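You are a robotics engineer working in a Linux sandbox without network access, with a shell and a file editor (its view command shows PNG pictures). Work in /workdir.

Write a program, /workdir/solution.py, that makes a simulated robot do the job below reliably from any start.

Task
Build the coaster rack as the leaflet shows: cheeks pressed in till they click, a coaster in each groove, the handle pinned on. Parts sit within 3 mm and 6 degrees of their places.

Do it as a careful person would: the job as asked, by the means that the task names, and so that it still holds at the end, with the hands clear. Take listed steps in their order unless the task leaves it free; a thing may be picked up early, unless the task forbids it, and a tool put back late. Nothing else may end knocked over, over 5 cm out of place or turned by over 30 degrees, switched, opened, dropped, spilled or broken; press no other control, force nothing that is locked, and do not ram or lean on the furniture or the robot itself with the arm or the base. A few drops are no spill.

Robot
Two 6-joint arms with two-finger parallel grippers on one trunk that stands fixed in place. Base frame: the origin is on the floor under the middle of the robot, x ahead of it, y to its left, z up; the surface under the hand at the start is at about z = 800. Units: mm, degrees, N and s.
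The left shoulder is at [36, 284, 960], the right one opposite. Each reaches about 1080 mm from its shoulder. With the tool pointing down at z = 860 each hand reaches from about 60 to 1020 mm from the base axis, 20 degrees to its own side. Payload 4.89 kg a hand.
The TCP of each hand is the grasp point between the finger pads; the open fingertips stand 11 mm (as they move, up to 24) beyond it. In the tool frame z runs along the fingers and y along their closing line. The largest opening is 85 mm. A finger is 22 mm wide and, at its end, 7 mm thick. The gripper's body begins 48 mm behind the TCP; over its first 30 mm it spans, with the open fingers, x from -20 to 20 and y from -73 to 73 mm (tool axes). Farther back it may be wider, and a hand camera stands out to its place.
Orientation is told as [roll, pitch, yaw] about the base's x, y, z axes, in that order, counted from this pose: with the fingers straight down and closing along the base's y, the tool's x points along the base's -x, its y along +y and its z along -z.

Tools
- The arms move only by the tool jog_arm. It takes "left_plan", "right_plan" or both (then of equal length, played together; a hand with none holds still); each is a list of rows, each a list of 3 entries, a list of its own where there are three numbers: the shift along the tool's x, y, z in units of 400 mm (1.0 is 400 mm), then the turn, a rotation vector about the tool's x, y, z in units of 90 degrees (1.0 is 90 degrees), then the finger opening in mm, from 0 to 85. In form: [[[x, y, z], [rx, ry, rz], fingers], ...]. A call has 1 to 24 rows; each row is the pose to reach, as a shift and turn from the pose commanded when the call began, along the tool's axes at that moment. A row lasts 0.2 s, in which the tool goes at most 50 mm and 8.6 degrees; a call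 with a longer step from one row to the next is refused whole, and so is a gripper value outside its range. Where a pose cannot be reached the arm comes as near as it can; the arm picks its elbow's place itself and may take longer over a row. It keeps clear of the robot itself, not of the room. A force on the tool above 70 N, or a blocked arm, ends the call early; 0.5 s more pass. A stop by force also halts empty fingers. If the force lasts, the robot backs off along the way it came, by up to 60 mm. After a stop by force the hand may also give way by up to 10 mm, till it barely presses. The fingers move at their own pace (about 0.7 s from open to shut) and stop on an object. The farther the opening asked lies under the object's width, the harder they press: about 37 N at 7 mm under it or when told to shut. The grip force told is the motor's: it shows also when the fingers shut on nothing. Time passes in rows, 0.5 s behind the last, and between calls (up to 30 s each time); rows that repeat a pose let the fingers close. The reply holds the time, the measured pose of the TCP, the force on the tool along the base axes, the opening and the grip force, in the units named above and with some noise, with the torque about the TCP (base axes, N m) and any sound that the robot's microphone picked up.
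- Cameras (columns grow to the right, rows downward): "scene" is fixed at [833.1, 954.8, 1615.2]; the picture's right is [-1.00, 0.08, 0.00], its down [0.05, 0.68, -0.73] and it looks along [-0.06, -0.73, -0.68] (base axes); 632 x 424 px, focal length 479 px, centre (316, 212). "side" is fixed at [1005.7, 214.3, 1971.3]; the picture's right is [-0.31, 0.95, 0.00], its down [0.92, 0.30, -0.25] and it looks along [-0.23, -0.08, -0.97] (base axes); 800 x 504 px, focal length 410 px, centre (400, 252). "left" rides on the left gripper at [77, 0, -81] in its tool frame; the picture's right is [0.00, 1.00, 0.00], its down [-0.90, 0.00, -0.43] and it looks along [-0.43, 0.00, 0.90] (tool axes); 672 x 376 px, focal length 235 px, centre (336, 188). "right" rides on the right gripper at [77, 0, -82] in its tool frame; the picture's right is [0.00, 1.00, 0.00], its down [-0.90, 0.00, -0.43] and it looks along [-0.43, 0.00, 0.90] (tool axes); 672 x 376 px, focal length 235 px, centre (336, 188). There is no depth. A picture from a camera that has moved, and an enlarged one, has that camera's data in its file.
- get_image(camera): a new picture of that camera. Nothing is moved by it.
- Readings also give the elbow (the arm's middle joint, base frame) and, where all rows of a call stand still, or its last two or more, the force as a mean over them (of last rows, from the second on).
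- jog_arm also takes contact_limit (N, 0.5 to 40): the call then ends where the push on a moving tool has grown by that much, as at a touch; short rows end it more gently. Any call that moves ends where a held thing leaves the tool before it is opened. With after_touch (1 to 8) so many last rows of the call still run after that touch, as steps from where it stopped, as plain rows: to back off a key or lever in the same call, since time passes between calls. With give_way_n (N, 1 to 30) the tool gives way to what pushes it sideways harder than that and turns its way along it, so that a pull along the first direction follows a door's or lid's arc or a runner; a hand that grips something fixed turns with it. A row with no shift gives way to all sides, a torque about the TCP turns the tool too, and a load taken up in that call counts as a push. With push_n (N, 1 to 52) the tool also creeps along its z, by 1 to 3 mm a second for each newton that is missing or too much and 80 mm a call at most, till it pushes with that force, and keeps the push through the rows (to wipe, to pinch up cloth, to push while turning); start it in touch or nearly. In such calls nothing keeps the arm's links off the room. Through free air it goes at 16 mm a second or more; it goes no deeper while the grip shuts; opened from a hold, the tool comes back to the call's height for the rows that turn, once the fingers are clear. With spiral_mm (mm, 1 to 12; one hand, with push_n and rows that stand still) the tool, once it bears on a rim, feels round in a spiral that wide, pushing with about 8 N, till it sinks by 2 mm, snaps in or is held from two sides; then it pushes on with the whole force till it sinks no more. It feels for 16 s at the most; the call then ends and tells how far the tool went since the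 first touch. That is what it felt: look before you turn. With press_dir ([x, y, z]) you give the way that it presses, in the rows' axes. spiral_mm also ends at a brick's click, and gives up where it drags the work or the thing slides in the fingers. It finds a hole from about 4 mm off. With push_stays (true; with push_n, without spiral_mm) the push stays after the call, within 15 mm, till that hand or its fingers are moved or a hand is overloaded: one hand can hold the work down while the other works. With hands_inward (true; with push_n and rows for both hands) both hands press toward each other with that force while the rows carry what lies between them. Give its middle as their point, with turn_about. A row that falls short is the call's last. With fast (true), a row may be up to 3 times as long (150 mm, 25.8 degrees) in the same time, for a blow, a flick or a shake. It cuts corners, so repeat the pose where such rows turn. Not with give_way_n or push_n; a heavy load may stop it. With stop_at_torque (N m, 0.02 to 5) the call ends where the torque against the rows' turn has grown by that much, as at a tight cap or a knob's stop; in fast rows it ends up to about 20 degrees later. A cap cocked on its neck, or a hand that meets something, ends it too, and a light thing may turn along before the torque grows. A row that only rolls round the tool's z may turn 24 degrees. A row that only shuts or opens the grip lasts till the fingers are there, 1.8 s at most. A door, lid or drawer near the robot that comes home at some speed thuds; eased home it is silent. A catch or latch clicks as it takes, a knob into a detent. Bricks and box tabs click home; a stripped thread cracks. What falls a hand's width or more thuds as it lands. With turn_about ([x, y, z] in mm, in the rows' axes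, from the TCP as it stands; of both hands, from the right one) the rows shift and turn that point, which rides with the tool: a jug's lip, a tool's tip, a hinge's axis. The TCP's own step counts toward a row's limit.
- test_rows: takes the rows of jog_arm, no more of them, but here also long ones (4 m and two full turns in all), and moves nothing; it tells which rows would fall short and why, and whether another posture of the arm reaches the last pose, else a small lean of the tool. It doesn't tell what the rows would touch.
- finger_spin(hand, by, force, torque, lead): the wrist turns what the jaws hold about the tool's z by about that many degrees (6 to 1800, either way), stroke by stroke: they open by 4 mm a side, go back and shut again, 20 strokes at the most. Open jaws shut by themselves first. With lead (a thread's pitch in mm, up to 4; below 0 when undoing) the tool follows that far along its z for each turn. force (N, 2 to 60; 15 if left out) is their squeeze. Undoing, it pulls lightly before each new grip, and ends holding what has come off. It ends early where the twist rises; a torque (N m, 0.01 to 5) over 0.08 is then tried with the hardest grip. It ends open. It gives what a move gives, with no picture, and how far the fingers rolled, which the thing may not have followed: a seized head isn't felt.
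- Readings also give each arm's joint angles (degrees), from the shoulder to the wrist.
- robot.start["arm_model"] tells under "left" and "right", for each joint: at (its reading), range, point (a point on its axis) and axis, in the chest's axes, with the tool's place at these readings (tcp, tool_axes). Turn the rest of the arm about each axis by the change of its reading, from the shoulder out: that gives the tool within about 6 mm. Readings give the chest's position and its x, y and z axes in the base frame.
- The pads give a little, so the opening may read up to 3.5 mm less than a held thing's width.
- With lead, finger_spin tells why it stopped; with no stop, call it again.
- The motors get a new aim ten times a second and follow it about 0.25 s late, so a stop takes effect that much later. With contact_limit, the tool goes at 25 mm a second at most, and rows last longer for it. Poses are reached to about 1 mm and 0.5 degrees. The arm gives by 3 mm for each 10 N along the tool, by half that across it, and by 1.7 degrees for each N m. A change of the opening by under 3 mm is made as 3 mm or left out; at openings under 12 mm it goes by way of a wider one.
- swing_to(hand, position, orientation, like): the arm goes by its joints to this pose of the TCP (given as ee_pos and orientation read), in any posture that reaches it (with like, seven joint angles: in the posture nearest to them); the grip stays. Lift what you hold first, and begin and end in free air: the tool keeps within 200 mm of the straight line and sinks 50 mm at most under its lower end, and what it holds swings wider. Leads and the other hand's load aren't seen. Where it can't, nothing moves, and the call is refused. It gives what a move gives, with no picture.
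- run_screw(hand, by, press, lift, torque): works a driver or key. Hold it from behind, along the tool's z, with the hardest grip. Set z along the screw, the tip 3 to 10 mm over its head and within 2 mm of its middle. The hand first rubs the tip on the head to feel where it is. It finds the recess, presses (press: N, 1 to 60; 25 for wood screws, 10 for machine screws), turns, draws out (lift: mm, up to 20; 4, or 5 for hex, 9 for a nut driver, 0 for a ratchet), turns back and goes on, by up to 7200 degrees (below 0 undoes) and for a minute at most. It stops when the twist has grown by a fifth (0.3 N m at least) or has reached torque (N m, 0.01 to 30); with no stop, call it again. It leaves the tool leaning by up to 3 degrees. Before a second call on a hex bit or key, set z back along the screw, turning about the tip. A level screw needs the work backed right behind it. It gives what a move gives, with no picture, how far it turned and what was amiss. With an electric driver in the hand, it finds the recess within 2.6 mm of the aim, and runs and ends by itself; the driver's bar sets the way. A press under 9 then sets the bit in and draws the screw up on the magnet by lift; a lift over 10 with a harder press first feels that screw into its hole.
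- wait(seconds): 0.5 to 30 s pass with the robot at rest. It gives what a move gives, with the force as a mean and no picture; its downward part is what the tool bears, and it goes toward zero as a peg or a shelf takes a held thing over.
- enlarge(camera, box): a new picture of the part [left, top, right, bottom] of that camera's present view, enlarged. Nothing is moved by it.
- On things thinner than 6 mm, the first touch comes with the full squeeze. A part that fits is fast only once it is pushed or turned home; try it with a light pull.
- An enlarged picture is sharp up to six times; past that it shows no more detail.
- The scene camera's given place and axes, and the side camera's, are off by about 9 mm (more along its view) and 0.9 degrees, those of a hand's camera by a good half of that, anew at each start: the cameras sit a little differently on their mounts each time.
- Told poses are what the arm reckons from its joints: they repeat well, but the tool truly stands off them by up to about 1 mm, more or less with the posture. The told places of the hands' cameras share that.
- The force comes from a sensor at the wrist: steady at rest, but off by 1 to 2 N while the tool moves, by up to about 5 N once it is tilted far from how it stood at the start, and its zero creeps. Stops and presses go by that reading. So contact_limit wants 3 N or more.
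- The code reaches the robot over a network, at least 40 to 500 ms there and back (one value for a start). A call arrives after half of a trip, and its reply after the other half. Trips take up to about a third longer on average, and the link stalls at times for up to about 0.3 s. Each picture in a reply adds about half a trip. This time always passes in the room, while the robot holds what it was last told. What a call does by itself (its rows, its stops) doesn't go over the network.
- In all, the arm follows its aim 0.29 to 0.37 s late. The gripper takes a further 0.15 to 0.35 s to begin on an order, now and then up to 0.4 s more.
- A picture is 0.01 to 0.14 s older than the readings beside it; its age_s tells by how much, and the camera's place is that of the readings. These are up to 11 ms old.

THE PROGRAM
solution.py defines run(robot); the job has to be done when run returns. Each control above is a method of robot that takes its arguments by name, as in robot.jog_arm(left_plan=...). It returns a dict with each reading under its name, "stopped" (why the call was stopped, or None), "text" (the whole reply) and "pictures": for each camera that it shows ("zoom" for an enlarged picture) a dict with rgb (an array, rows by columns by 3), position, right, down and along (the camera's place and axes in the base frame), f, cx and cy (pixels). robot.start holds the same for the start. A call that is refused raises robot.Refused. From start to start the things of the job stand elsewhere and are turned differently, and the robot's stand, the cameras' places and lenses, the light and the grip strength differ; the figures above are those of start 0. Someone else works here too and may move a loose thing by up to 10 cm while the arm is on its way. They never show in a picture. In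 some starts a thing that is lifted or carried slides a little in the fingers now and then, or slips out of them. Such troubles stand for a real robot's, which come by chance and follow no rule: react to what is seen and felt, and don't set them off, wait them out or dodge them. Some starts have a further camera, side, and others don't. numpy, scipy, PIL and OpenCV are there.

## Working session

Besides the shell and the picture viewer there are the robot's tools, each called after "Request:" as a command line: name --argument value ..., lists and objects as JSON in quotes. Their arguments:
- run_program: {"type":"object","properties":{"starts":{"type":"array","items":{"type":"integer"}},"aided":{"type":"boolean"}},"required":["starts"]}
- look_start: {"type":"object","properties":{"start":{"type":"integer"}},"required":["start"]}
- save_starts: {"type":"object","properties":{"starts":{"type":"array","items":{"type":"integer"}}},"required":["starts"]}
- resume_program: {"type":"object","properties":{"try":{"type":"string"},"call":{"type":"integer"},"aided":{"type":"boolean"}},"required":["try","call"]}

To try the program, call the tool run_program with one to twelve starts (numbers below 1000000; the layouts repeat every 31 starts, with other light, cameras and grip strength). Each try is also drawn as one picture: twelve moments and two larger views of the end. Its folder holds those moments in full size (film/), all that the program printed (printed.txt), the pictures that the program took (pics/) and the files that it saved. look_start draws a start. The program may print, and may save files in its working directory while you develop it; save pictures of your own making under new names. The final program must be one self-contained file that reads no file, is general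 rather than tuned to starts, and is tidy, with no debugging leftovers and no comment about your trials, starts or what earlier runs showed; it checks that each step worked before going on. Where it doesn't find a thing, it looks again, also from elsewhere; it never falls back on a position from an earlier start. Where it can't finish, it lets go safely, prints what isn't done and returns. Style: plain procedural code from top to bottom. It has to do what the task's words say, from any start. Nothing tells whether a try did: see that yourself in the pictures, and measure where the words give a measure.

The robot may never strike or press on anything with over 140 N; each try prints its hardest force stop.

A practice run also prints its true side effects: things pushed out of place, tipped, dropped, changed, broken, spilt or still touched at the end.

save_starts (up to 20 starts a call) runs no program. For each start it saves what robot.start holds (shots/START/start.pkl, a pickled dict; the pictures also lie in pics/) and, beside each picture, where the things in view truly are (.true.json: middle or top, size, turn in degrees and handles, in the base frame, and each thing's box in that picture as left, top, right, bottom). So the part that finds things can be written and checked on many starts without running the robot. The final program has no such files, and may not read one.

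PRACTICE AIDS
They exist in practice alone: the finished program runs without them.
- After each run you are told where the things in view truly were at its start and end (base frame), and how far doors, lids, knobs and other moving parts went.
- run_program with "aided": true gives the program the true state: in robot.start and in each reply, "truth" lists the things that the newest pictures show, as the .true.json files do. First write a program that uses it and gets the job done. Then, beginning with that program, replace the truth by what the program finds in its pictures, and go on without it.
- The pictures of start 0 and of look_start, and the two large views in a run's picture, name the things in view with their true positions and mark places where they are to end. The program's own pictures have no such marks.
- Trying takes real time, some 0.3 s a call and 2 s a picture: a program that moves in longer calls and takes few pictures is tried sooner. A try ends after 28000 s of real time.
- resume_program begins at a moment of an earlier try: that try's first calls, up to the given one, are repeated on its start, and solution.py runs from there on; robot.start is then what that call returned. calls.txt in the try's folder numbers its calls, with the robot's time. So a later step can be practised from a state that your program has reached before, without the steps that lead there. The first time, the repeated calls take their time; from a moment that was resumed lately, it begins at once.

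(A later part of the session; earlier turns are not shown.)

```bash
cd /workdir && cat src/a_base.py src/b_arm.py src/c_shapes.py
```

```text
import functools
import itertools
from types import SimpleNamespace

import cv2
import numpy as np
from scipy.ndimage import maximum_filter1d
from scipy.optimize import least_squares
from scipy.sparse import coo_matrix
from scipy.sparse.csgraph import dijkstra
from scipy.spatial.transform import Rotation


class Stuck(Exception):
    """The job cannot go on."""


# ---------------------------------------------------------------- frames

def frame(x=0, y=0, z=0, yaw=0, pitch=0, roll=0):
    pose = np.eye(4)
    pose[:3, :3] = Rotation.from_euler('xyz', [roll, pitch, yaw], degrees=True).as_matrix()
    pose[:3, 3] = x, y, z
    return pose


def twist(six):
    """The pose of a shift (mm) and a rotation vector (degrees)."""
    pose = np.eye(4)
    pose[:3, :3] = cv2.Rodrigues(np.radians(np.asarray(six[3:], float)))[0]
    pose[:3, 3] = six[:3]
    return pose


def untwist(pose):
    return np.r_[pose[:3, 3], Rotation.from_matrix(pose[:3, :3]).as_rotvec(degrees=True)]


def place(pose, points):
    return np.asarray(points, float) @ pose[:3, :3].T + pose[:3, 3]


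def shifted(pose, shift):
    return frame(*shift) @ pose


def gap(a, b):
    """Distance and angle between two poses."""
    six = untwist(inv(a) @ b)
    return norm(six[:3]), norm(six[3:])


inv, norm = np.linalg.inv, np.linalg.norm
DOWN = frame(pitch=180)
UP = np.array([0., 0., 1.])
NOTHING = np.zeros((0, 4, 4))


# ---------------------------------------------------------------- the arms

def measured(job, side=None):
    side = side or job.side
    roll, pitch, yaw = job.reading[side + '_orientation']
    return inv(job.origin) @ frame(*job.reading[side + '_ee_pos'], yaw, pitch, roll) @ DOWN


def arm_chain(job, joints):
    """The tool's pose and each joint's point and axis at these joint angles."""
    model, pose, points, axes = job.arm, inv(job.origin) @ job.chest, [], []
    for point, axis, turn in zip(np.array(model['point']), np.array(model['axis']), joints - model['at']):
        points.append(place(pose, point))
        axes.append(pose[:3, :3] @ axis)
        pose = pose @ twist([*point, *(axis * turn)]) @ twist([*-point, 0, 0, 0])
    tool = np.eye(4)
    tool[:3, :3], tool[:3, 3] = np.transpose(model['tool_axes']), model['tcp']
    return pose @ tool, np.array(points), np.array(axes)


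def solve_joints(job, pose, leeway=0):
    """Joint angles for a tool pose in the arm's present posture, its elbow neither straight nor folded; or None."""
    joints = np.array(job.reading[job.side + '_joint angles'], float)
    for _ in range(25):
        tool, points, axes = arm_chain(job, joints)
        miss = np.r_[pose[:3, 3] - tool[:3, 3],
                     200 * Rotation.from_matrix(pose[:3, :3] @ tool[:3, :3].T).as_rotvec()]
        if norm(miss) < 1:
            joints[6] = (joints[6] + 180) % 360 - 180
            low, high = np.transpose(job.arm['range'])
            margin = np.minimum(3, high - low)
            easy = np.all((joints >= low + margin) & (joints <= high - margin)) and 12 - 2 * leeway < joints[3] < 151 + 2 * leeway
            return joints if easy else None
        slopes = np.c_[np.cross(axes, tool[:3, 3] - points), 200 * axes].T
        change = np.degrees(np.linalg.solve(slopes.T @ slopes + 50 * np.eye(7), slopes.T @ miss))
        joints += np.clip(change, -STRIDE, STRIDE)
    return None


STRIDE = np.array([20, 12, 0, 15, 20, 20, 90])


def between(start, end, step):
    """Evenly spaced poses on the straight way from start to end."""
    six = untwist(inv(start) @ end)
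    count = int(max(1, np.ceil(norm(six[:3]) / step), np.ceil(norm(six[3:]) / 8)))
    return [start @ twist(six * k / count) for k in range(1, count + 1)]


def rows_to(start, poses, opening):
    sixes = [untwist(inv(start) @ pose) for pose in poses]
    return [[(six[:3] / 400).tolist(), (six[3:] / 90).tolist(), float(opening)] for six in sixes]


def jog(job, way, opening=None, step=35, hold=2, free=False, side=None, **options):
    """Moves the tool through the poses of way; tells whether it got to the end.

    Rows count from the commanded pose, so that pose is kept in job.aim. With
    free, the way ends in free air and the aim is drawn toward the reading.
    """
    side = side or job.side
    if opening is not None:
        job.opening[side] = opening
    poses = [job.aim[side]]
    for pose in way:
        poses += between(poses[-1], pose, step)
    poses = poses[1:] + poses[-1:] * hold
    while poses:
        start = job.aim[side]
        count = min(len(poses), 24 if len(poses) <= 24 else 21)
        while gap(start, poses[count - 1])[1] > 150:
            count -= 1
        batch, poses = poses[:count], poses[count:]
        job.reading = job.robot.jog_arm(**{side + '_plan': rows_to(start, batch, job.opening[side])}, **options)
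        job.heard += str(job.reading.get('heard') or '')
        now = measured(job, side)
        note(job, 'stop', str(job.reading['stopped'])[:70].replace('the force on the tool changed by as much as was asked', 'touch').replace('(left hand)', ''), job.reading[side + '_wrist_force']) if job.reading['stopped'] else 0  #DEV
        note(job, 'short', [v for k, v in job.reading.items() if 'out of reach' in k], job.reading['left_joint angles']) if any('out of reach' in key for key in job.reading) else 0  #DEV
        if 'left the tool' in (job.reading['stopped'] or ''):
            job.aim[side] = now
            return False
        if job.reading['stopped']:
            line = [fine for a, b in zip([start] + batch, batch) for fine in [a] + between(a, b, .25)]
            job.aim[side] = min(line, key=lambda pose: norm(pose[:3, 3] - now[:3, 3]))
            return False
        if any('out of reach' in key for key in job.reading):
            job.aim[side] = now
            return False
        job.aim[side] = batch[-1]
    if free:
        error = untwist(inv(job.aim[side]) @ now)
        share = 1 if norm(error[:3]) > 1.3 or norm(error[3:]) > .7 else .4
        job.aim[side] = job.aim[side] @ twist(share * error)
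    return True


def set_fingers(job, opening):
    jog(job, [job.aim[job.side]], opening, hold=1)
    return job.reading[job.side + '_gripper_width']


def swing(job, start, end):
    """The poses that the tool passes when its joints go evenly from start to end, with their angles; or None."""
    first, last = solve_joints(job, start, 5), solve_joints(job, end)
    if first is None or last is None:
        return None
    count = int(max(abs(last - first).max() / 8, gap(start, end)[0] / 30)) + 1
    angles = np.linspace(first, last, count + 1)[1:]
    return [arm_chain(job, joints)[0] for joints in angles[:-1]] + [end], angles


def lifted(pose, height):
    return shifted(pose, UP * max(0, height - pose[2, 3]))


def shoulder(job):
    return place(inv(job.origin) @ job.chest, job.arm['point'][0])


def raised(job, pose, height):
    """The pose lifted to the height, and leaning as far as the arm's reach asks."""
    high = lifted(pose, height)
    axis = np.cross(UP, shoulder(job) - pose[:3, 3])
    for lean in (0, 5, -5, 10, -10, 16, -16, 24, 32):
        leaning = high @ twist([0, 0, 0, *high[:3, :3].T @ axis * lean / norm(axis)])
        if solve_joints(job, leaning, -2) is not None:
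            return leaning
    return high


# ---------------------------------------------------------------- shapes

def box(x0, x1, y0, y1, z0, z1):
    """A box, as the matrix that maps the cube from -1 to 1 onto it."""
    return frame((x0 + x1) / 2, (y0 + y1) / 2, (z0 + z1) / 2) @ np.diag(
        [abs(x1 - x0) / 2, abs(y1 - y0) / 2, abs(z1 - z0) / 2, 1])


CORNERS = np.array(list(itertools.product((-1, 1), repeat=3)))


def cloud(boxes, spacing):
    """Points all over the faces of the boxes."""
    points = []
    for cube in boxes:
        counts = np.ceil(2 * norm(cube[:3, :3], axis=0) / spacing).astype(int) + 1
        grid = np.array(list(itertools.product(*[np.linspace(-1, 1, count) for count in counts])))
        points.append(place(cube, grid[abs(grid).max(1) == 1]))
    return np.concatenate(points)


def rectangle(u, v, half_u, half_v):
    return [(u - half_u, v - half_v), (u + half_u, v - half_v), (u + half_u, v + half_v), (u - half_u, v + half_v)]


def mirrored(half):
    return half + [(-u, v) for u, v in half[::-1]]


def prism_edges(outline, axis, half):
    """Edges of an anticlockwise outline drawn out along an axis: two ends and two face normals each."""
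    along, edges = np.eye(3)[axis], []
    corners = np.insert(np.array(outline, float), axis, 0, axis=1)
    sides = np.diff(outline, axis=0, append=outline[:1])
    normals = np.insert(sides[:, ::-1] * [1, -1] / norm(sides, axis=1)[:, None], axis, 0, axis=1)
    for i in range(len(outline)):
        j = (i + 1) % len(outline)
        for out in (along, -along):
            edges.append([corners[i] + half * out, corners[j] + half * out, normals[i], out])
        if sides[i, 0] * sides[j, 1] > sides[i, 1] * sides[j, 0]:
            edges.append([corners[j] - half * along, corners[j] + half * along, normals[i], normals[j]])
    return edges


def hole_edges(outline, axis, level):
    corners = np.insert(np.array(outline, float), axis, level, axis=1)
    out = np.eye(3)[axis] * np.sign(level)
    return [[a, b, out, out] for a, b in zip(corners, np.roll(corners, 1, axis=0))]


def bar_edges(profile, axis):
    """Edges of a bar along an axis whose oblong section follows a profile of (place, half width, half depth)."""
    profile = np.array([(profile[0][0], 0, 0), *profile, (profile[-1][0], 0, 0)], float)
    steps, edges = np.diff(profile, axis=0), []
    faces = []
    for side in (1, 2):
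        normals = np.zeros_like(steps)
        normals[:, 0], normals[:, side] = -steps[:, side], steps[:, 0] + 1e-9
        faces.append(normals / norm(normals, axis=1)[:, None])
        for i in range(1, len(steps)):
            before, after = faces[-1][i - 1:i + 1]
            if before @ after < .99:
                flip = [1, 1, -1] if side == 1 else [1, -1, 1]
                edges += [np.array([profile[i], profile[i] * flip, before, after]) * [1, s, s] for s in (1, -1)]
    for i, signs in itertools.product(range(len(steps)), itertools.product((1, -1), repeat=2)):
        if faces[0][i] @ faces[1][i] < .9:
            edges.append(np.array([profile[i], profile[i + 1], faces[0][i], faces[1][i]]) * [1, *signs])
    return list(np.roll(edges, axis, axis=2))


def shape(edges, boxes):
    return SimpleNamespace(edges=np.array(edges, float), boxes=np.array(boxes))


def combined(members):
    """One shape out of several (shape, pose)."""
    edges = [np.concatenate([place(pose, one.edges[:, :2]), one.edges[:, 2:] @ pose[:3, :3].T], axis=1)
             for one, pose in members]
    return shape(np.concatenate(edges), np.concatenate([pose @ one.boxes for one, pose in members]))


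# The parts, each about its middle; the pin about the middle of its head, with its tip toward +x.
FOOT = shape(
    prism_edges(mirrored([(95, -10), (95, 10), (51.5, 10), (51.5, -2), (38.5, -2), (38.5, 10),
                          (21.5, 10), (21.5, -2), (8.5, -2), (8.5, 10)]), 1, 28)
    + hole_edges(rectangle(79, 0, 6.3, 16.3), 2, 10) + hole_edges(rectangle(-79, 0, 6.3, 16.3), 2, 10),
    [box(-95, 95, -28, 28, -10, -2)] + [box(a, b, -28, 28, -3, 10) for a, b in
                                        ((-95, -51.5), (-38.5, -21.5), (-8.5, 8.5), (21.5, 38.5), (51.5, 95))])
CHEEK = shape(
    bar_edges([(-72, 6, 16), (-61, 6, 16), (-61, 6, 28), (39, 6, 28), (39, 6, 12), (70, 6, 12), (72, 4, 10)], 2)
    + hole_edges(rectangle(0, 55.6, 4.5, 4.5), 0, 6) + hole_edges(rectangle(0, 55.6, 4.5, 4.5), 0, -6),
    [box(-6, 6, -28, 28, -61, 39), box(-6, 6, -12, 12, 38, 70), box(-4, 4, -10, 10, 69, 72),
     box(-6, 6, -16, 16, -72, -60)])
COASTER = shape(prism_edges(rectangle(0, 0, 47.5, 47.5), 0, 6), [box(-6, 6, -47.5, 47.5, -47.5, 47.5)])
HANDLE = shape(
    prism_edges(rectangle(0, 0, 95, 22), 2, 6)
    + [edge for x in (-79, 79) for z in (-6, 6) for edge in hole_edges(rectangle(x, 0, 6.5, 12.5), 2, z)],
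    [box(-72.5, 72.5, -22, 22, -6, 6)] + [cube for side in (-1, 1) for cube in (
        box(side * 85.5, side * 95, -22, 22, -6, 6), box(-95, 95, side * 12.5, side * 22, -6, 6))])
PIN = shape(
    bar_edges([(-7.5, 7, 7), (-6.5, 8, 8), (6.5, 8, 8), (7.5, 7, 7), (7.5, 4, 4), (41.5, 4, 4), (43.5, 2.3, 2.3)], 0),
    [box(-6.5, 6.5, -8, 8, -8, 8), box(-7.5, 7.5, -7, 7, -7, 7), box(7, 41.5, -4, 4, -4, 4)])

# The kit as it is delivered, in the frame of its board: x toward the cheeks, y toward the back, z from the bench.
FOOT_HOME = frame(0, -28, 19)
CHEEK_HOMES = [frame(x, 0, 84) for x in (156, 204)]
COASTER_HOMES = [frame(x, 0, 59.5) for x in (-161, -197, -233, -269)]
KIT = combined([(FOOT, FOOT_HOME)] + [(CHEEK, home) for home in CHEEK_HOMES]
               + [(COASTER, home) for home in COASTER_HOMES])
FIXTURES = np.array(
    [box(-300, 300, -92, 92, 0, 9), box(138, 222, -27, 27, 9, 23), box(-286, -143, -30, 30, 9, 23)]
    + [box(side * 62, side * 104, -65, 9, 9, 17) for side in (-1, 1)]
    + [box(x - 4, x + 4, 40, 87, 9, 16) for x in (-50, 50)]
    + [box(x - 5, x + 5, y - 11, y + 11, 9, 13) for x, y in ((254, 40), (278, -40))])


def finger_reach(opening):
    """How far the fingertips stand beyond the TCP."""
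    return np.interp(opening, [24, 44, 55, 70, 85], [24, 22.5, 20, 16.5, 11])


def hand_boxes(opening):
    half, tip = opening / 2, finger_reach(opening)
    links = np.interp(opening, [0, 85], [58, 73])
    boxes = [box(-20, 20, -38, 38, -80, -48)]
    for side in (-1, 1):
        boxes += [box(-11, 11, side * half, side * (half + 7), tip - 38, tip),
                  box(-9, 9, side * (half + 6), side * (half + 13), tip - 40, tip - 6),
                  box(-17, 17, side * (half + 3), side * (half + 13.5), tip - 60, tip - 38),
                  box(-14, 14, side * (half + 13), side * (half + 31), tip - 60, tip - 45),
                  box(-20, 20, side * 12, side * max(half + 31, (half + 31 + links) / 2), -62, tip - 60),
                  box(-20, 20, side * 12, side * links, -88, -62)]
    return np.array(boxes)


WRIST = np.array([box(-42, 42, -42, 42, -190, -78), box(40, 100, -18, 18, -120, -76), box(-60, -36, -15, 15, -125, -80)])
```

```bash
cd /workdir && cat src/d_see.py src/e_sweep.py src/f_kinds.py
```

```text
# ---------------------------------------------------------------- seeing

def make_view(picture):
    """A picture with its camera; where that rides on the working hand, hand is to hold the boxes of the gripper."""
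    camera = np.eye(4)
    u, _, v = np.linalg.svd(np.transpose([picture['right'], picture['down'], picture['along']]))
    camera[:3, :3], camera[:3, 3] = u @ v, picture['position']
    return SimpleNamespace(rgb=np.asarray(picture['rgb'], np.float32), camera=camera, f=picture['f'],
                           centre=np.array([picture['cx'], picture['cy']]), hand=None)


def eye(job, view):
    return inv(job.origin) @ view.camera @ (np.eye(4) if view.hand is None else job.lens)


def pixels(view, seen):
    """Array positions (column, row) of points given in the camera's frame."""
    return view.centre - .5 + view.f * seen[..., :2] / np.maximum(seen[..., 2:], 1e-3)


def inside(view, spots, border=0):
    return np.all((spots >= border) & (spots <= np.array(view.rgb.shape[1::-1]) - 1 - border), axis=-1)


def sample(image, spots):
    flat = spots.reshape(len(spots), -1, 2).astype(np.float32)
    values = cv2.remap(image, flat[..., 0], flat[..., 1], cv2.INTER_LINEAR, borderMode=cv2.BORDER_REPLICATE)
    return values.reshape(spots.shape[:-1] + image.shape[2:])


def hidden(points, origin, boxes):
    """Which points one of the boxes hides from origin."""
    mask = np.zeros(len(points), bool)
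    for cube, half in zip(inv(boxes), norm(boxes[:, :3, :3], axis=1)):
        start = place(cube, points)
        ray = place(cube, origin) - start + 1e-9
        near, far = (.3 / half - 1 - start) / ray, (1 - .3 / half - start) / ray
        mask |= np.maximum(np.minimum(near, far).max(1), 0) < np.minimum(np.maximum(near, far).min(1), 1)
    return mask


def edge_points(job, view, model, pose, blockers):
    """Points on the model's edges that the view shows: place, direction, edge number, whether on the outline."""
    camera = eye(job, view)
    a, b, normal1, normal2 = model.edges.transpose(1, 0, 2)
    sight = place(inv(pose), camera[:3, 3]) - (a + b) / 2
    distance = norm(sight, axis=1)
    facing = np.array([(normal1 * sight).sum(1), (normal2 * sight).sum(1)]) / distance
    length = norm(np.cross(b - a, sight), axis=1) / distance ** 2 * view.f
    counts = np.where(facing.max(0) > .03, np.minimum(np.maximum(length // 7, np.minimum(length // 3.5, 3)), 30), 0).astype(int)
    number = np.repeat(np.arange(len(counts)), counts)
    share = (np.arange(len(number)) - np.repeat(np.cumsum(counts) - counts, counts) + 1) / (counts[number] + 1)
    points = a[number] + share[:, None] * (b - a)[number]
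    world = place(pose, points)
    keep = inside(view, pixels(view, place(inv(camera) @ pose, points)), 5)
    boxes = [pose @ model.boxes, blockers]
    if view.hand is not None:
        boxes.append(inv(job.origin) @ view.hand)
    keep[keep] = ~hidden(world[keep], camera[:3, 3], np.concatenate(boxes))
    direction = (b - a) / norm(b - a, axis=1)[:, None]
    return points[keep], direction[number[keep]], number[keep], (facing.min(0) < .03)[number[keep]]


def colour_steps(view, spots, across, reach):
    """The strength of the step in colour at each half pixel across each spot, and those offsets."""
    offsets = np.arange(-np.ceil(reach) - 2, np.ceil(reach) + 2.1, .5)
    along = across[:, ::-1] * [1, -1]
    grid = (spots[:, None, None] + offsets[:, None, None] * across[:, None, None]
            + np.arange(-2, 3)[:, None] * along[:, None, None])
    profile = np.sqrt(sample(view.rgb, grid).mean(2) + 16)
    return norm(profile[:, 3:] - profile[:, :-3], axis=2), offsets[:-3] + .75


def best_slide(view, spots, across, reach):
    """The slide of all spots together that brings the most of them onto edges."""
    steps, offsets = colour_steps(view, spots, across, 1.5 * reach)
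    line = np.linspace(-reach, reach, 2 * min(int(reach), 20) + 1)
    slides = np.array(list(itertools.product(line, line)))
    columns = np.round(2 * (across @ slides.T - offsets[0])).astype(int)
    votes = np.take_along_axis(cv2.GaussianBlur(np.minimum(steps, 1.5), (0, 1), max(1.5, reach / 10)), columns, 1).mean(0)
    return slides[np.argmax(votes * (1 - .1 * (norm(slides, axis=1) / reach) ** 2))]


def find_edges(view, spots, across, reach):
    """Searches up to reach pixels across each spot for an edge: its offset and its strength."""
    steps, offsets = colour_steps(view, spots, across, reach)
    peak = (steps[:, 1:-1] >= steps[:, :-2]) & (steps[:, 1:-1] > steps[:, 2:]) & (abs(offsets[1:-1]) <= reach + .5)
    merit = peak * np.sqrt(steps[:, 1:-1]) * np.exp(-.5 * (offsets[1:-1] / reach) ** 2)
    best, row = merit.argmax(1) + 1, np.arange(len(spots))
    before, top, after = steps[row, best - 1], steps[row, best], steps[row, best + 1]
    offset = offsets[best] + .25 * (before - after) / np.minimum(before - 2 * top + after, -1e-6)
    return offset, np.where(merit.max(1) > 0, top, 0)


def fit(job, views, model, pose, play, reaches, blockers, pivot=None, lens_play=1e-4):
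    """Draws the model's pose onto the edges in the views.

    play is how far the pose may be off (mm and degrees along pivot's axes) and
    reaches how far to search in each round (mm). With lens_play the camera's
    seat on the hand is corrected as well. Returns the pose and the share of
    the model's visible edges that the pictures bear out.
    """
    pivot = pose if pivot is None else pivot
    carried, lens = inv(pivot) @ pose, job.lens
    stiffness = np.diag(1 / np.r_[play, np.ones(6) * lens_play] ** 2)
    change, support = np.zeros(12), 0
    for reach in reaches:
        slopes, misses, weights, limits, borne = [], [], [], [], []
        for view in views:
            points, directions, number, outline = edge_points(job, view, model, pose, blockers)
            if len(points) < 3:
                continue
            to_camera = inv(eye(job, view)) @ pose
            seen = place(to_camera, points)
            spots = pixels(view, seen)
            along = pixels(view, place(to_camera, points + .1 * directions)) - spots
            across = along[:, ::-1] * [-1, 1] / norm(along, axis=1)[:, None]
            scale = view.f / seen[:, 2]
            span, slide = max(2., reach * np.median(scale)), np.zeros(2)
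            if reach > 5:
                span, slide = max(2., span / 4), best_slide(view, spots, across, span)
            offset, strength = find_edges(view, spots + slide, across, span)
            offset += across @ slide
            pull = scale[:, None] * np.c_[across, -(across * seen[:, :2]).sum(1) / seen[:, 2]]
            on_pivot = pull @ (to_camera @ inv(carried))[:3, :3]
            slopes.append(np.c_[on_pivot, np.radians(np.cross(place(carried, points), on_pivot)),
                                -pull, -np.radians(np.cross(seen, pull))])
            noise = .3 + .15 * scale
            crowd = np.maximum(1, np.bincount(number)[number] / 3) ** .8
            clear = np.clip(strength / .35 - .5, 0, 1)
            worth = np.where(outline, 1, .5) / crowd
            misses.append(offset)
            weights.append(clear * worth / noise ** 2)
            limits.append(np.maximum(noise, span / 4))
            borne.append(np.c_[clear * np.exp(-(offset / noise / 2) ** 2), worth])
        if not slopes:
            return pose, 0
        slopes, misses, weights, limits, borne = map(np.concatenate, (slopes, misses, weights, limits, borne))
        support = borne[:, 0] @ borne[:, 1] / (borne[:, 1].sum() + 1)
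        step = np.zeros(12)
        for spread in (20, 6, 3, 2, 1, 1):
            trust = weights / (1 + ((misses - slopes @ step) / (spread * limits)) ** 2) ** 2
            step = np.linalg.solve(slopes.T @ (slopes * trust[:, None]) + stiffness,
                                   slopes.T @ (trust * misses) - stiffness @ change)
        change += step
        pose = pivot @ twist(change[:6]) @ carried
        job.lens = lens @ twist(change[6:])
    return pose, support


def best_fit(job, views, model, starts, play, reaches, blockers, pivot=None, enough=1):
    """Fits from each start in turn, till one is good enough, and keeps the best."""
    results = []
    for start in starts:
        results.append(fit(job, views, model, start, play, reaches, blockers, pivot))
        if results[-1][1] >= enough:
            break
    return max(results, key=lambda result: result[1])


def ramp(value, zero, one):
    return np.clip((value - zero) / (one - zero), 0, 1)


GREY, PINE, OILED, WALNUT = range(4)


def tints(view):
    """How much each pixel looks like bare bench or board, pine, oiled wood and the pins' dark wood."""
    light = np.log(cv2.GaussianBlur(view.rgb, (0, 0), .7) + 8)
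    hues = -np.diff(light, axis=2)
    lit, white = hues[light.mean(2) > 4][::5], np.array([.05, .05])
    for spread in (.25, .15, .1, .1):
        near = lit[norm(lit - white, axis=1) < spread]
        white = np.median(near, axis=0) if len(near) else white
    red, yellow = (hues - white).transpose(2, 0, 1)
    wood = ramp(yellow, .1, .22) * ramp(red - yellow, .02, -.06)
    return np.dstack([ramp(np.hypot(red, yellow), .2, .1), wood * ramp(red, .27, .2), wood * ramp(red, .17, .24),
                      ramp(red - .6 * abs(yellow), .04, .11) * ramp(red, .45, .33)]).astype(np.float32)


def open_ground(job, view, boxes):
    """The pixels that none of the boxes covers."""
    mask = np.ones(view.rgb.shape[:2], np.float32)
    if view.hand is not None:
        boxes = np.concatenate([boxes, inv(job.origin) @ view.hand])
    for cube in inv(eye(job, view)) @ boxes:
        corners = place(cube, CORNERS)
        if corners[:, 2].min() > 1:
            cv2.fillConvexPoly(mask, cv2.convexHull(pixels(view, corners).round().astype(np.int32)), 0)
    return mask


def marks_at(tint, weight, xs, ys, zs):
    """Marks (x, y, z, tint, weight) on a grid that share one weight."""
    points = np.array(list(itertools.product(xs, ys, zs)), float)
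    return np.c_[points, np.full(len(points), tint), np.full(len(points), weight / len(points))]


def sweep(job, views, marks, centre, half, cell, yaws, blockers=NOTHING, count=1, apart=30):
    """The best poses, with their scores, of a pattern of coloured marks that is slid and turned around centre."""
    rim = int(norm(marks[:, :2], axis=1).max() / cell) + 2
    size = np.array(half) // cell
    grid = np.dstack(np.meshgrid(*[np.arange(-n - rim, n + rim + 1) * cell for n in size], [0]))
    grid = grid.reshape(grid.shape[0], -1, 3)
    pictures = [np.dstack([2 * tints(view) - 1, np.ones(view.rgb.shape[:2], np.float32)])
                * open_ground(job, view, blockers)[..., None] for view in views]
    layers = {}
    for z in set(marks[:, 2]):
        total = 0
        for view, picture in zip(views, pictures):
            spots = pixels(view, place(inv(eye(job, view)) @ centre, grid + UP * z))
            total = total + sample(picture, spots) * inside(view, spots)[..., None]
        layers[z] = np.ascontiguousarray((total[..., :4] / np.maximum(total[..., 4:], 1)).transpose(2, 0, 1))
    scores = np.zeros((len(yaws), 2 * size[1] + 1, 2 * size[0] + 1), np.float32)
    for score, yaw in zip(scores, yaws):
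        cells = np.round(place(frame(yaw=yaw), marks[:, :3])[:, :2] / cell).astype(int) + rim
        for (i, j), (z, tint, weight) in zip(cells, marks[:, 2:]):
            score += np.float32(weight) * layers[z][int(tint), j:j + score.shape[0], i:i + score.shape[1]]
    best, turn, found = scores.max(0), scores.argmax(0), []
    for _ in range(count):
        j, i = np.unravel_index(best.argmax(), best.shape)
        found.append((centre @ frame(*(np.array([i, j]) - size) * cell, 0, yaws[turn[j, i]]), float(best[j, i])))
        cv2.circle(best, (int(i), int(j)), apart // cell, -9, -1)
    return found


KIT_MARKS = np.concatenate([
    marks_at(PINE, .25, range(-90, 91, 20), (-50, -28, -6), (25,)),
    marks_at(PINE, .2, (156, 204), (-20, 0, 20), (45, 75, 105)),
    marks_at(OILED, .25, (-161, -197, -233, -269), (-40, 0, 40), (45, 75, 105)),
    marks_at(GREY, .15, range(-100, 101, 20), (-68, 14), (20,)),
    marks_at(GREY, .1, (-108, 108), (-50, -28, -6), (20,)),
    marks_at(GREY, .05, range(-280, 281, 40), (-85,), (9,))])


# ---------------------------------------------------------------- the kinds of parts

@functools.cache
def hand_cloud(*openings):
    return np.concatenate([cloud(hand_boxes(opening), 7) for opening in openings] + [cloud(WRIST, 11)])


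def make_kind(holds, **facts):
    """holds are rows of the fingertips' place in the part, the hand's heading and tilt, its opening and a cost."""
    floor = cloud(facts['shape'].boxes, 99)[:, 2].min()
    holds = [SimpleNamespace(pose=frame(*tips, heading, tilt) @ frame(z=finger_reach(facts['width'])) @ DOWN,
                             opening=opening, cost=cost, through=tips[2] < floor + 1.5) for tips, heading, tilt, opening, cost in holds]
    return SimpleNamespace(holds=holds, cloud=cloud(facts['shape'].boxes, 4), **facts)


def plate_marks(tint, half, heights):
    return np.concatenate([marks_at(tint, .7, (-3, 3), np.linspace(-half, half, 7), heights),
                           marks_at(tint, -.3, (0,), (-half - 16, half + 16), heights)])


# twins: turns that leave the part the same.  gives: degrees it may be left to roll as the fingers close.
# leans: pitches and rolls it may rest at.  bite: the least overlap of the pads.  base: the patch it stands on.
# way and lead: in which direction it goes home, and from how far.  sideways: the axes across that direction.
CHEEK_KIND = make_kind(
    name='cheek', shape=CHEEK, width=12, twins=[frame(), frame(yaw=180)], askew=([0], [0]), leans=([0], [0]),
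    holds=[((0, 0, 36), 90, tilt, 26, -tilt / 4) for tilt in (0, -8, -16)],
    marks=plate_marks(PINE, 20, (40, 75, 110)), bite=14, base=(10, 20), perch=9, plain=99, stands=True, stretch=3, way=-UP, lead=21, sideways=np.eye(3)[[0, 1]])
COASTER_KIND = make_kind(
    name='coaster', shape=COASTER, width=12, askew=([0], [0]), leans=([0], [0]),
    twins=[frame(yaw=yaw, roll=roll) for yaw in (0, 180) for roll in (0, 90, 180, 270)],
    holds=[((0, y, 47.5 - depth), 90, tilt, 20, (33 - depth) / 3 - y / 20 - tilt / 12)
           for y in (0, -16, -30, -37) for depth in (33, 28, 23, 18) for tilt in (0, -8, -14, -20, -27)],
    marks=plate_marks(OILED, 40, (30, 60, 90)), bite=12, base=(9, 24), perch=9, plain=99, stands=True, stretch=4, way=-UP, lead=22, sideways=np.eye(3)[[0, 1]] * [1, .3, 1])
HANDLE_KIND = make_kind(
    name='handle', shape=HANDLE, width=44, askew=([3, 12, 21], [0]), leans=(range(-12, 13, 2), range(-36, 37, 3)),
    twins=[frame(yaw=yaw, roll=roll) for yaw in (0, 180) for roll in (0, 180)],
    holds=[((x, 0, z), heading, tilt, opening, abs(x) / 20 + .7 * (z + 3) * (z > -3) + (z + 11) / 6 + abs(tilt) / 10 + (55 - opening) / 3)
           for x in (0, -20, 20, -38, 38, -55, 55, -72, 72) for z in (-3, -1, 1, -5.5, -8, -11) for heading in (0, 180)
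           for tilt in (0, -14, 14) for opening in (55, 50)],
    marks=np.concatenate([marks_at(PINE, .7, range(-90, 91, 10), (-15, -5, 5, 15), (20,)),
                          marks_at(PINE, -.15, range(-90, 91, 10), (-32, 32), (20,)),
                          marks_at(PINE, -.15, (-104, 104), (-15, -5, 5, 15), (20,))]),
    bite=3.5, base=(22, 22), perch=23, plain=2.5, stands=False, stretch=20, way=-UP, lead=42, sideways=np.eye(3)[[0, 1]])
PIN_KIND = make_kind(
    name='pin', shape=PIN, width=16, askew=([10, 25, 45], [0, -18, 18, -36, 36]), leans=(range(-11, 28, 2), range(-45, 45, 9)),
    twins=[frame(roll=roll) for roll in (0, 90, 180, 270)],
    holds=[((-5, 0, z), heading, tilt, opening, (z + 4) / 2 + (180 - heading) / 120 + abs(tilt) / 12 + (30 - opening) / 5)
           for z in (-4, -2, 0, 2, 3.5) for heading in (180, 0) for tilt in range(-30, 31, 10) for opening in (30, 23)],
    marks=np.concatenate([marks_at(WALNUT, .35, (-5, 0, 5), (-6, -2, 2, 6), (13,)),
                          marks_at(WALNUT, .35, range(10, 39, 3), (-1.5, 1.5), (13,)),
                          marks_at(WALNUT, -.15, range(15, 44, 4), (-9, 9), (13,)),
                          marks_at(WALNUT, -.075, (-6, 0, 6), (-15, 15), (13,)),
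                          marks_at(WALNUT, -.075, (-15, 52), (-5, 0, 5), (13,))]),
    bite=3.5, base=(50, 16), perch=9, plain=1.6, stands=False, stretch=20, way=np.array([1., 0, 0]), lead=43, sideways=np.eye(3)[[2, 1]] * 1.3)


def make_parts():
    """The parts in the leaflet's order, each with where it is delivered and where it may go."""
    holes = [frame(102.5, -28, 145.4, 180), frame(-102.5, -28, 145.4)]
    rows = ([(CHEEK_KIND, home, [frame(x, -28, 90)]) for home, x in zip(CHEEK_HOMES, (-79, 79))]
            + [(COASTER_KIND, home, [frame(x, -28, 64.5)]) for home, x in zip(COASTER_HOMES, (45, -45, 15, -15))]
            + [(HANDLE_KIND, None, [frame(0, -28, 135)]), (PIN_KIND, None, holes), (PIN_KIND, None, holes)])
    return [SimpleNamespace(kind=kind, pose=pose, goals=goals, step=step, sure=pose is not None, done=False,
                            goal=None, clicked=False)
            for step, (kind, pose, goals) in enumerate(rows)]
```

```bash
cd /workdir && cat src/g_room.py src/h_look.py
```

```text
# ---------------------------------------------------------------- room to move

# To be kept clear of: the leaflet's stand at one end of the board, and the tray, press and post behind it.
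SURROUNDINGS = np.array(
    [box(-620, -319, y, 440, 0, 1.73 * (y + 125)) for y in range(-123, 30, 3)]
    + [box(-319, -53, 159, 440, 0, 46), box(-620, 700, 295, 440, 0, 220), box(135, 200, 146, 440, 0, 9),
       box(168, 199, 149, 440, 0, 40), box(260, 360, 156, 440, 0, 8), box(238, 376, 166, 440, 0, 48),
       box(140, 250, 186, 440, 0, 215), box(135, 700, 200, 440, 0, 220), box(374, 700, 165, 440, 0, 250),
       box(422, 700, 115, 440, 0, 700), box(438, 700, 78, 440, 0, 700)])
MAP_CORNER, MAP_SIZE = np.array([-620, -440]), np.array([1320, 880])
BALL = 52 * np.array([place(frame(yaw=yaw, pitch=pitch), -UP) for yaw in range(0, 360, 45) for pitch in (15, 50, 90)])


def other_boxes(job, part=None, step=0):
    """The boxes of the foot and of all parts but this one, as they stand now or will stand at a later step."""
    boxes = [FOOT_HOME @ FOOT.boxes]
    for other in job.parts:
        pose = other.pose
        if other.step < step and not other.done and other.kind is not PIN_KIND:
            pose = other.goals[0]
        if other is not part and pose is not None:
            boxes.append(pose @ other.kind.shape.boxes)
    return np.concatenate(boxes)


def make_room(*boxes):
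    """Height maps of the workplace with these boxes, in millimetre cells, widened by several margins."""
    heights = np.zeros(MAP_SIZE[::-1], np.float32)
    for corners in sorted((place(cube, CORNERS) for cube in np.concatenate([SURROUNDINGS, FIXTURES, *boxes])),
                          key=lambda corners: corners[:, 2].max()):
        outline = cv2.convexHull(np.round(corners[:, :2] - MAP_CORNER).astype(np.int32))
        cv2.fillConvexPoly(heights, outline, corners[:, 2].max())
    return {margin: cv2.dilate(heights, cv2.getStructuringElement(cv2.MORPH_ELLIPSE, (2 * margin + 1,) * 2))
            for margin in (0, 1, 3, 6, 12)}


def heights_at(heights, points):
    cells = np.clip(np.round(points[..., :2] - MAP_CORNER).astype(int), 0, MAP_SIZE - 1)
    return heights[cells[..., 1], cells[..., 0]]


def sunk(heights, points):
    """By how much the points would have to rise to be above the heights."""
    return (heights_at(heights, points) - points[..., 2]).max(-1)


def crowding(room, points):
    """What it costs to have the points there: nothing in the open, without limit where they touch."""
    cost = 0
    for margin, tighter in ((12, .7), (6, 2), (3, 5), (1, np.inf)):
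        if sunk(room[margin], points) < -1.5:
            break
        cost = tighter
    return cost


def arm_cloud(job, joints):
    """Points under the forearm and the wrist."""
    tool, points, _ = arm_chain(job, joints)
    spine = [*points[3:6], place(tool, [0, 0, -242]), place(tool, [0, 0, -190])]
    centres = np.concatenate([np.linspace(a, b, int(norm(b - a) / 30) + 2) for a, b in zip(spine, spine[1:])])
    return (centres[:, None] + BALL).reshape(-1, 3)


def reachable(job, room, tool, rise=50):
    """Whether the arm has room and reach for this pose and for one above it."""
    for pose in (tool, shifted(tool, UP * rise)):
        joints = solve_joints(job, pose)
        if joints is None or sunk(room[6], arm_cloud(job, joints)) > 0:
            return False
    return True


def travel(job, pose, opening=None):
    """Takes the empty hand up, over whatever is in its way and down to the pose."""
    room, start = make_room(other_boxes(job)), job.aim[job.side]
    hand = hand_cloud(job.opening[job.side], opening or job.opening[job.side])
    height = 200 if gap(start, pose)[0] > 40 else 0
    for _ in range(4):
        first, last = (raised(job, end, height) if end[2, 3] < height else end for end in (start, pose))
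        way = swing(job, first, last)
        if way is None:
            return False
        lack = max(sunk(room[12], np.concatenate([place(tool, hand), arm_cloud(job, joints)])) for tool, joints in zip(*way))
        if lack < -12:
            if start[2, 3] < height and not jog(job, [first], hold=0):
                return False
            return jog(job, way[0] + [pose], opening, free=True)
        height = max(height, min(start[2, 3], pose[2, 3])) + lack + 18
    return False


def seats(kind, pose, loosely):
    """The poses that count as this one with the part's top up; loosely, also those a little askew, with their costs."""
    for twin in (pose @ turn for turn in kind.twins):
        roll = np.degrees(np.arcsin(np.clip(twin[2, 1], -1, 1)))
        if twin[2, 2] > .6:
            for give, yaw in itertools.product(*kind.askew) if loosely else [(kind.askew[0][0], 0)]:
                ease = np.clip(roll, -give, give)
                if give == kind.askew[0][0] or abs(roll) > give - 5:
                    yield twin @ frame(roll=-ease, yaw=yaw), (abs(ease) + abs(yaw)) / 8 + abs(roll - ease) / 20


def bite(kind, grip):
    """How far the pads reach down the part's two sides, at the least."""
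    points = place(grip, kind.cloud)
    points = points[abs(points[:, 0]) < 11]
    points = points[points[:, 2] < finger_reach(kind.width) + 4]
    if not len(points):
        return 0
    sides = [points[side * points[:, 1] > (side * points[:, 1]).max() - .7, 2].min() for side in (-1, 1)]
    return finger_reach(kind.width) - max(sides)


def plan_hold(job, kind, pose, room, goals=(), dearest=np.inf, like=None):
    """The best way to take a part that lies at the pose, such that it can be let go at one of the goals; or None.

    Without goals the part is only to be moved aside, and the fingers may sit askew on it.
    With like, they are to close the same way as those of that pose.
    """
    options, ends, holds = [], {}, [hold for hold in kind.holds if hold.cost < dearest and (goals or not hold.through)]
    for (seat, seat_cost), (number, hold) in itertools.product(seats(kind, pose, not goals), enumerate(holds)):
        tool = seat @ hold.pose
        if like is not None and tool[:3, 1] @ like[:3, 1] < .9:
            continue
        cost = hold.cost + seat_cost + crowding(room, place(tool, hand_cloud(hold.opening, kind.width)))
        if not goals:
            options.append((cost, tool, hold, None))
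        for which, goal in enumerate(goals if cost < np.inf else ()):
            if (number, which) not in ends:
                ends[number, which] = crowding(room, place(goal @ hold.pose, hand_cloud(kind.width + 4)))
            options.append((cost + ends[number, which] + sum(np.divide(gap(seat, goal), (600, 150))), tool, hold, goal))
    for cost, tool, hold, goal in sorted((option for option in options if option[0] < np.inf), key=lambda option: option[0]):
        grip = inv(hold.pose) if goals else inv(tool) @ pose
        if bite(kind, grip) >= kind.bite and reachable(job, room, tool) and (not goals or suits(job, kind, room, goal, grip)):
            return SimpleNamespace(cost=cost, tool=tool, opening=hold.opening, grip=grip, goal=goal)
    return None


def led_up(kind, goal):
    """Where a part waits before it goes home."""
    return goal @ frame(*-kind.way * kind.lead)


def suits(job, kind, room, goal, grip):
    """Whether a part that is held so can be brought to the goal and let go there."""
    tool = goal @ inv(grip)
    return (crowding(room, place(tool, hand_cloud(kind.width + 4))) < np.inf and reachable(job, room, tool)
            and reachable(job, room, led_up(kind, goal) @ inv(grip), 15))


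def resting(kind, ground, pose, leans=None):
    """The pose that a part at this place and heading comes to rest in."""
    yaw = np.degrees(np.arctan2(pose[1, 0], pose[0, 0]))
    poses = [frame(*pose[:2, 3], 0, yaw, pitch, roll) for pitch, roll in itertools.product(*leans or kind.leans)]
    poses = [shifted(pose, UP * sunk(ground, place(pose, kind.cloud))) for pose in poses]
    return min(poses, key=lambda pose: place(pose, kind.cloud.mean(0))[2])


# ---------------------------------------------------------------- looking for things

def corners_of(kind, pose):
    return np.concatenate([place(pose @ cube, CORNERS) for cube in kind.shape.boxes])


def snap(job, points=None, margin=0):
    """A picture from the working hand; with points, enlarged on them and a margin (mm) round them."""
    if points is None:
        reply = job.robot.get_image(camera=job.side)
    else:
        seen = place(inv(measured(job) @ job.mount @ job.lens), (points[:, None] + margin * CORNERS).reshape(-1, 3))
        spots, size = pixels(job.wide, seen), np.array(job.wide.rgb.shape[1::-1])
        low, high = np.clip(spots.min(0), 0, size), np.clip(spots.max(0), 0, size)
        half = size / 2 * np.clip(((high - low) / size).max(), 1 / 5, 1)
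        middle = np.clip((low + high) / 2, half, size - half)
        reply = job.robot.enlarge(camera=job.side, box=[int(edge) for edge in (*middle - half, *middle + half)])
    view = make_view(reply['pictures'][job.side if points is None else 'zoom'])
    view.hand = view.camera @ inv(job.mount) @ hand_boxes(job.reading[job.side + '_gripper_width'])
    job.reading = dict(job.reading, truth=reply.get('truth'), t=reply.get('t', job.reading['t']))  #DEV
    keep(job, view)  #DEV
    return view


def go_over(job, target, distance, heading=90, leans=(0, -10, -20, -30, 12)):
    """Takes the hand's camera to where it sees the target from about this far, clear of the fingers."""
    room = make_room(other_boxes(job))
    for lean in leans:
        pose = frame(*target, heading, lean) @ DOWN @ frame(.122 * distance - 77, 0, 81 - .993 * distance)
        if not crowding(room, place(pose, hand_cloud(85))) and reachable(job, room, pose, 0) and travel(job, pose):
            return True
    return False


def move_origin(job, pose):
    """From now on, poses count from this place and heading."""
    pose = frame(*pose[:3, 3], np.degrees(np.arctan2(pose[1, 0], pose[0, 0])))
    job.origin = job.origin @ pose
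    job.aim = {side: inv(pose) @ aim for side, aim in job.aim.items()}


def kit_guesses(job, cameras):
    """Where the kit may be, in the base frame, by new pictures of these cameras; the likeliest first."""
    guesses = []
    for camera in cameras:
        view = make_view(job.robot.get_image(camera=camera)['pictures'][camera])
        guesses += sweep(job, [view], KIT_MARKS, inv(job.origin) @ frame(550, 100, BENCH_HEIGHT), (550, 800), 8,
                         range(-180, 180, 5), count=2, apart=120)
    note(job, 'guesses', [(untwist(job.origin @ pose)[[0, 1, 5]].round(), round(score, 2)) for pose, score in guesses])  #DEV
    return [job.origin @ pose for pose, score in sorted(guesses, key=lambda guess: -guess[1]) if score > .15]


def find_kit(job):
    """Puts the origin on the kit's board, as a look from above it shows it."""
    fixed = [camera for camera in ('scene', 'side') if camera in job.robot.start['pictures']]
    for cameras in (fixed, [job.side] + fixed):
        for guess in kit_guesses(job, cameras):
            move_origin(job, inv(job.origin) @ guess)
            if go_over(job, (20, -30, 10), 420):
                (pose, score), = sweep(job, [snap(job)], KIT_MARKS, np.eye(4), (180, 180), 3, range(-18, 19, 2))
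                note(job, 'kit', untwist(pose), score)  #DEV
                if score > .5:
                    return move_origin(job, pose)
    raise Stuck('the kit was not found')


def survey(job, places=((-170, -10), (40, -10), (180, -10), (320, -10))):
    return [snap(job) for x, y in places if go_over(job, (x, y, 10), 350)]


def calibrate(job):
    """Fixes the board's place and the camera's seat on the hand from views all round the kit; returns those views."""
    views = survey(job)
    for heading, leans, distance in ((180, (-25, -12), 300), (90, (0, -10, 10), 290), (0, (-25, -12), 300)):
        if go_over(job, (0, -28, 29), distance, heading, leans):
            views += [snap(job), snap(job, place(FOOT_HOME @ FOOT.boxes[0], CORNERS), 30)]
    starts = [frame(x, y) for x, y in ((0, 0), (5, 0), (-5, 0), (10, 6), (-10, -6), (-10, 6), (10, -6), (18, 0), (-18, 0))]
    sightings = []
    for view in views:
        pose, support = best_fit(job, [view], KIT, starts, [12, 12, 12, .7, .7, 2], (14, 8, 6, 4, 3, 2, 1.5, 1),
                                 FIXTURES, FOOT_HOME, enough=.8)
        note(job, 'sighting', untwist(pose), support)  #DEV
        if support > .6:
            points = edge_points(job, view, KIT, pose, FIXTURES)[0]
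            points = points[::len(points) // 40 + 1]
            sightings.append((view, points, pixels(view, place(inv(eye(job, view)) @ pose, points))))
    play, lens_play = np.array([12, 12, 8, .03, .03, 2]), np.array([5, 5, 5, .7, .7, .7])

    def misses(change):
        board, lens = twist(change[:6] * play), twist(change[6:] * lens_play)
        return np.concatenate([(pixels(view, place(inv(eye(job, view) @ lens) @ board, points)) - spots).ravel()
                               * 250 / view.f for view, points, spots in sightings] + [change])

    change = least_squares(misses, np.zeros(12), loss='soft_l1').x
    job.lens = job.lens @ twist(change[6:] * lens_play)
    pose, support = fit(job, views, KIT, twist(change[:6] * play), play, (2, 1.5, 1, 1), FIXTURES, lens_play=lens_play)
    move_origin(job, pose)
    note(job, 'calibrated', untwist(pose), support, untwist(job.lens), len(views))  #DEV
    if support < .5:
        raise Stuck('the kit does not look as the leaflet shows it')
    return views


def colour_places(job, part, views, centre, half):
    """Places round centre where the views show something of the part's colour and outline."""
    found = sweep(job, views, part.kind.marks, centre, half, 2, range(0, 360, 6), other_boxes(job, part), count=2)
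    note(job, 'colours', part.kind.name, [(untwist(pose)[[0, 1, 5]].round(), round(score, 2)) for pose, score in found])  #DEV
    return [pose for pose, score in found if score > .25]


def spot(job, part, views):
    """Rough poses of the part anywhere on the free stretch of the bench."""
    ground = make_room(other_boxes(job, part))[0]
    return [resting(part.kind, ground, pose) for pose in colour_places(job, part, views, frame(40, 5), (356, 146))]


def look_closely(job, part):
    """Measures the part's pose from two sides, if it is at or near where it is thought to be."""
    kind, views, blockers = part.kind, [], np.concatenate([FIXTURES, other_boxes(job, part)])
    top = place(part.pose, kind.cloud[::7]) + UP * 2
    middle = top.mean(0) * [1, 1, 0] + UP * max(10, top[:, 2].mean() - 30)
    shifts = [np.array([x, y, 0]) for y in (-20, -70, 30) for x in (50, -50, 0, 100, -100)]
    shifts.sort(key=lambda shift: round(5 * hidden(top, middle + shift + UP * 290, blockers[len(FIXTURES):]).mean()))
    taken = []
    for shift in shifts:
        if len(views) < 2 and all(norm(shift - other) > 85 for other in taken) and go_over(job, middle + shift, 290):
            taken.append(shift)
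            views.append(snap(job, corners_of(kind, part.pose), 28))
    if len(views) < 2:
        return False
    ground, starts = make_room(other_boxes(job, part))[0], [part.pose]
    for near in colour_places(job, part, views, frame(*part.pose[:2, 3]), (40, 40))[:1]:
        for x, y in ((0, 0), (0, 3), (0, -3), (4, 0), (-4, 0)):
            starts += [resting(kind, ground, near @ frame(x, y))]
        starts += [resting(kind, ground, near, ([pitch], [roll])) for pitch in kind.leans[0][::3] for roll in kind.leans[1][::2]]
    pose, support = best_fit(job, views, kind.shape, starts, [6, 6, 6, 12, 8, 8], (4, 3, 2, 1.5, 1, .7), blockers, enough=.85)
    note(job, 'closely', kind.name, told(job, part, pose), round(support, 2))  #DEV
    if support > .5:
        part.pose, part.sure = pose, True
    return part.sure


def locate(job, part):
    """Finds a part whose pose is in doubt: where it was, else anywhere on the bench, from two sets of viewpoints."""
    if part.pose is not None and look_closely(job, part):
        return
    for places in (((-170, -10), (40, -10), (180, -10), (320, -10)), ((300, 70), (110, 80), (-120, 70), (-60, -90), (240, -90))):
        part.pose = None
        for part.pose in spot(job, part, survey(job, places)):
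            if look_closely(job, part):
                return
    part.pose = None
    raise Stuck(f'a {part.kind.name} was not found')
```

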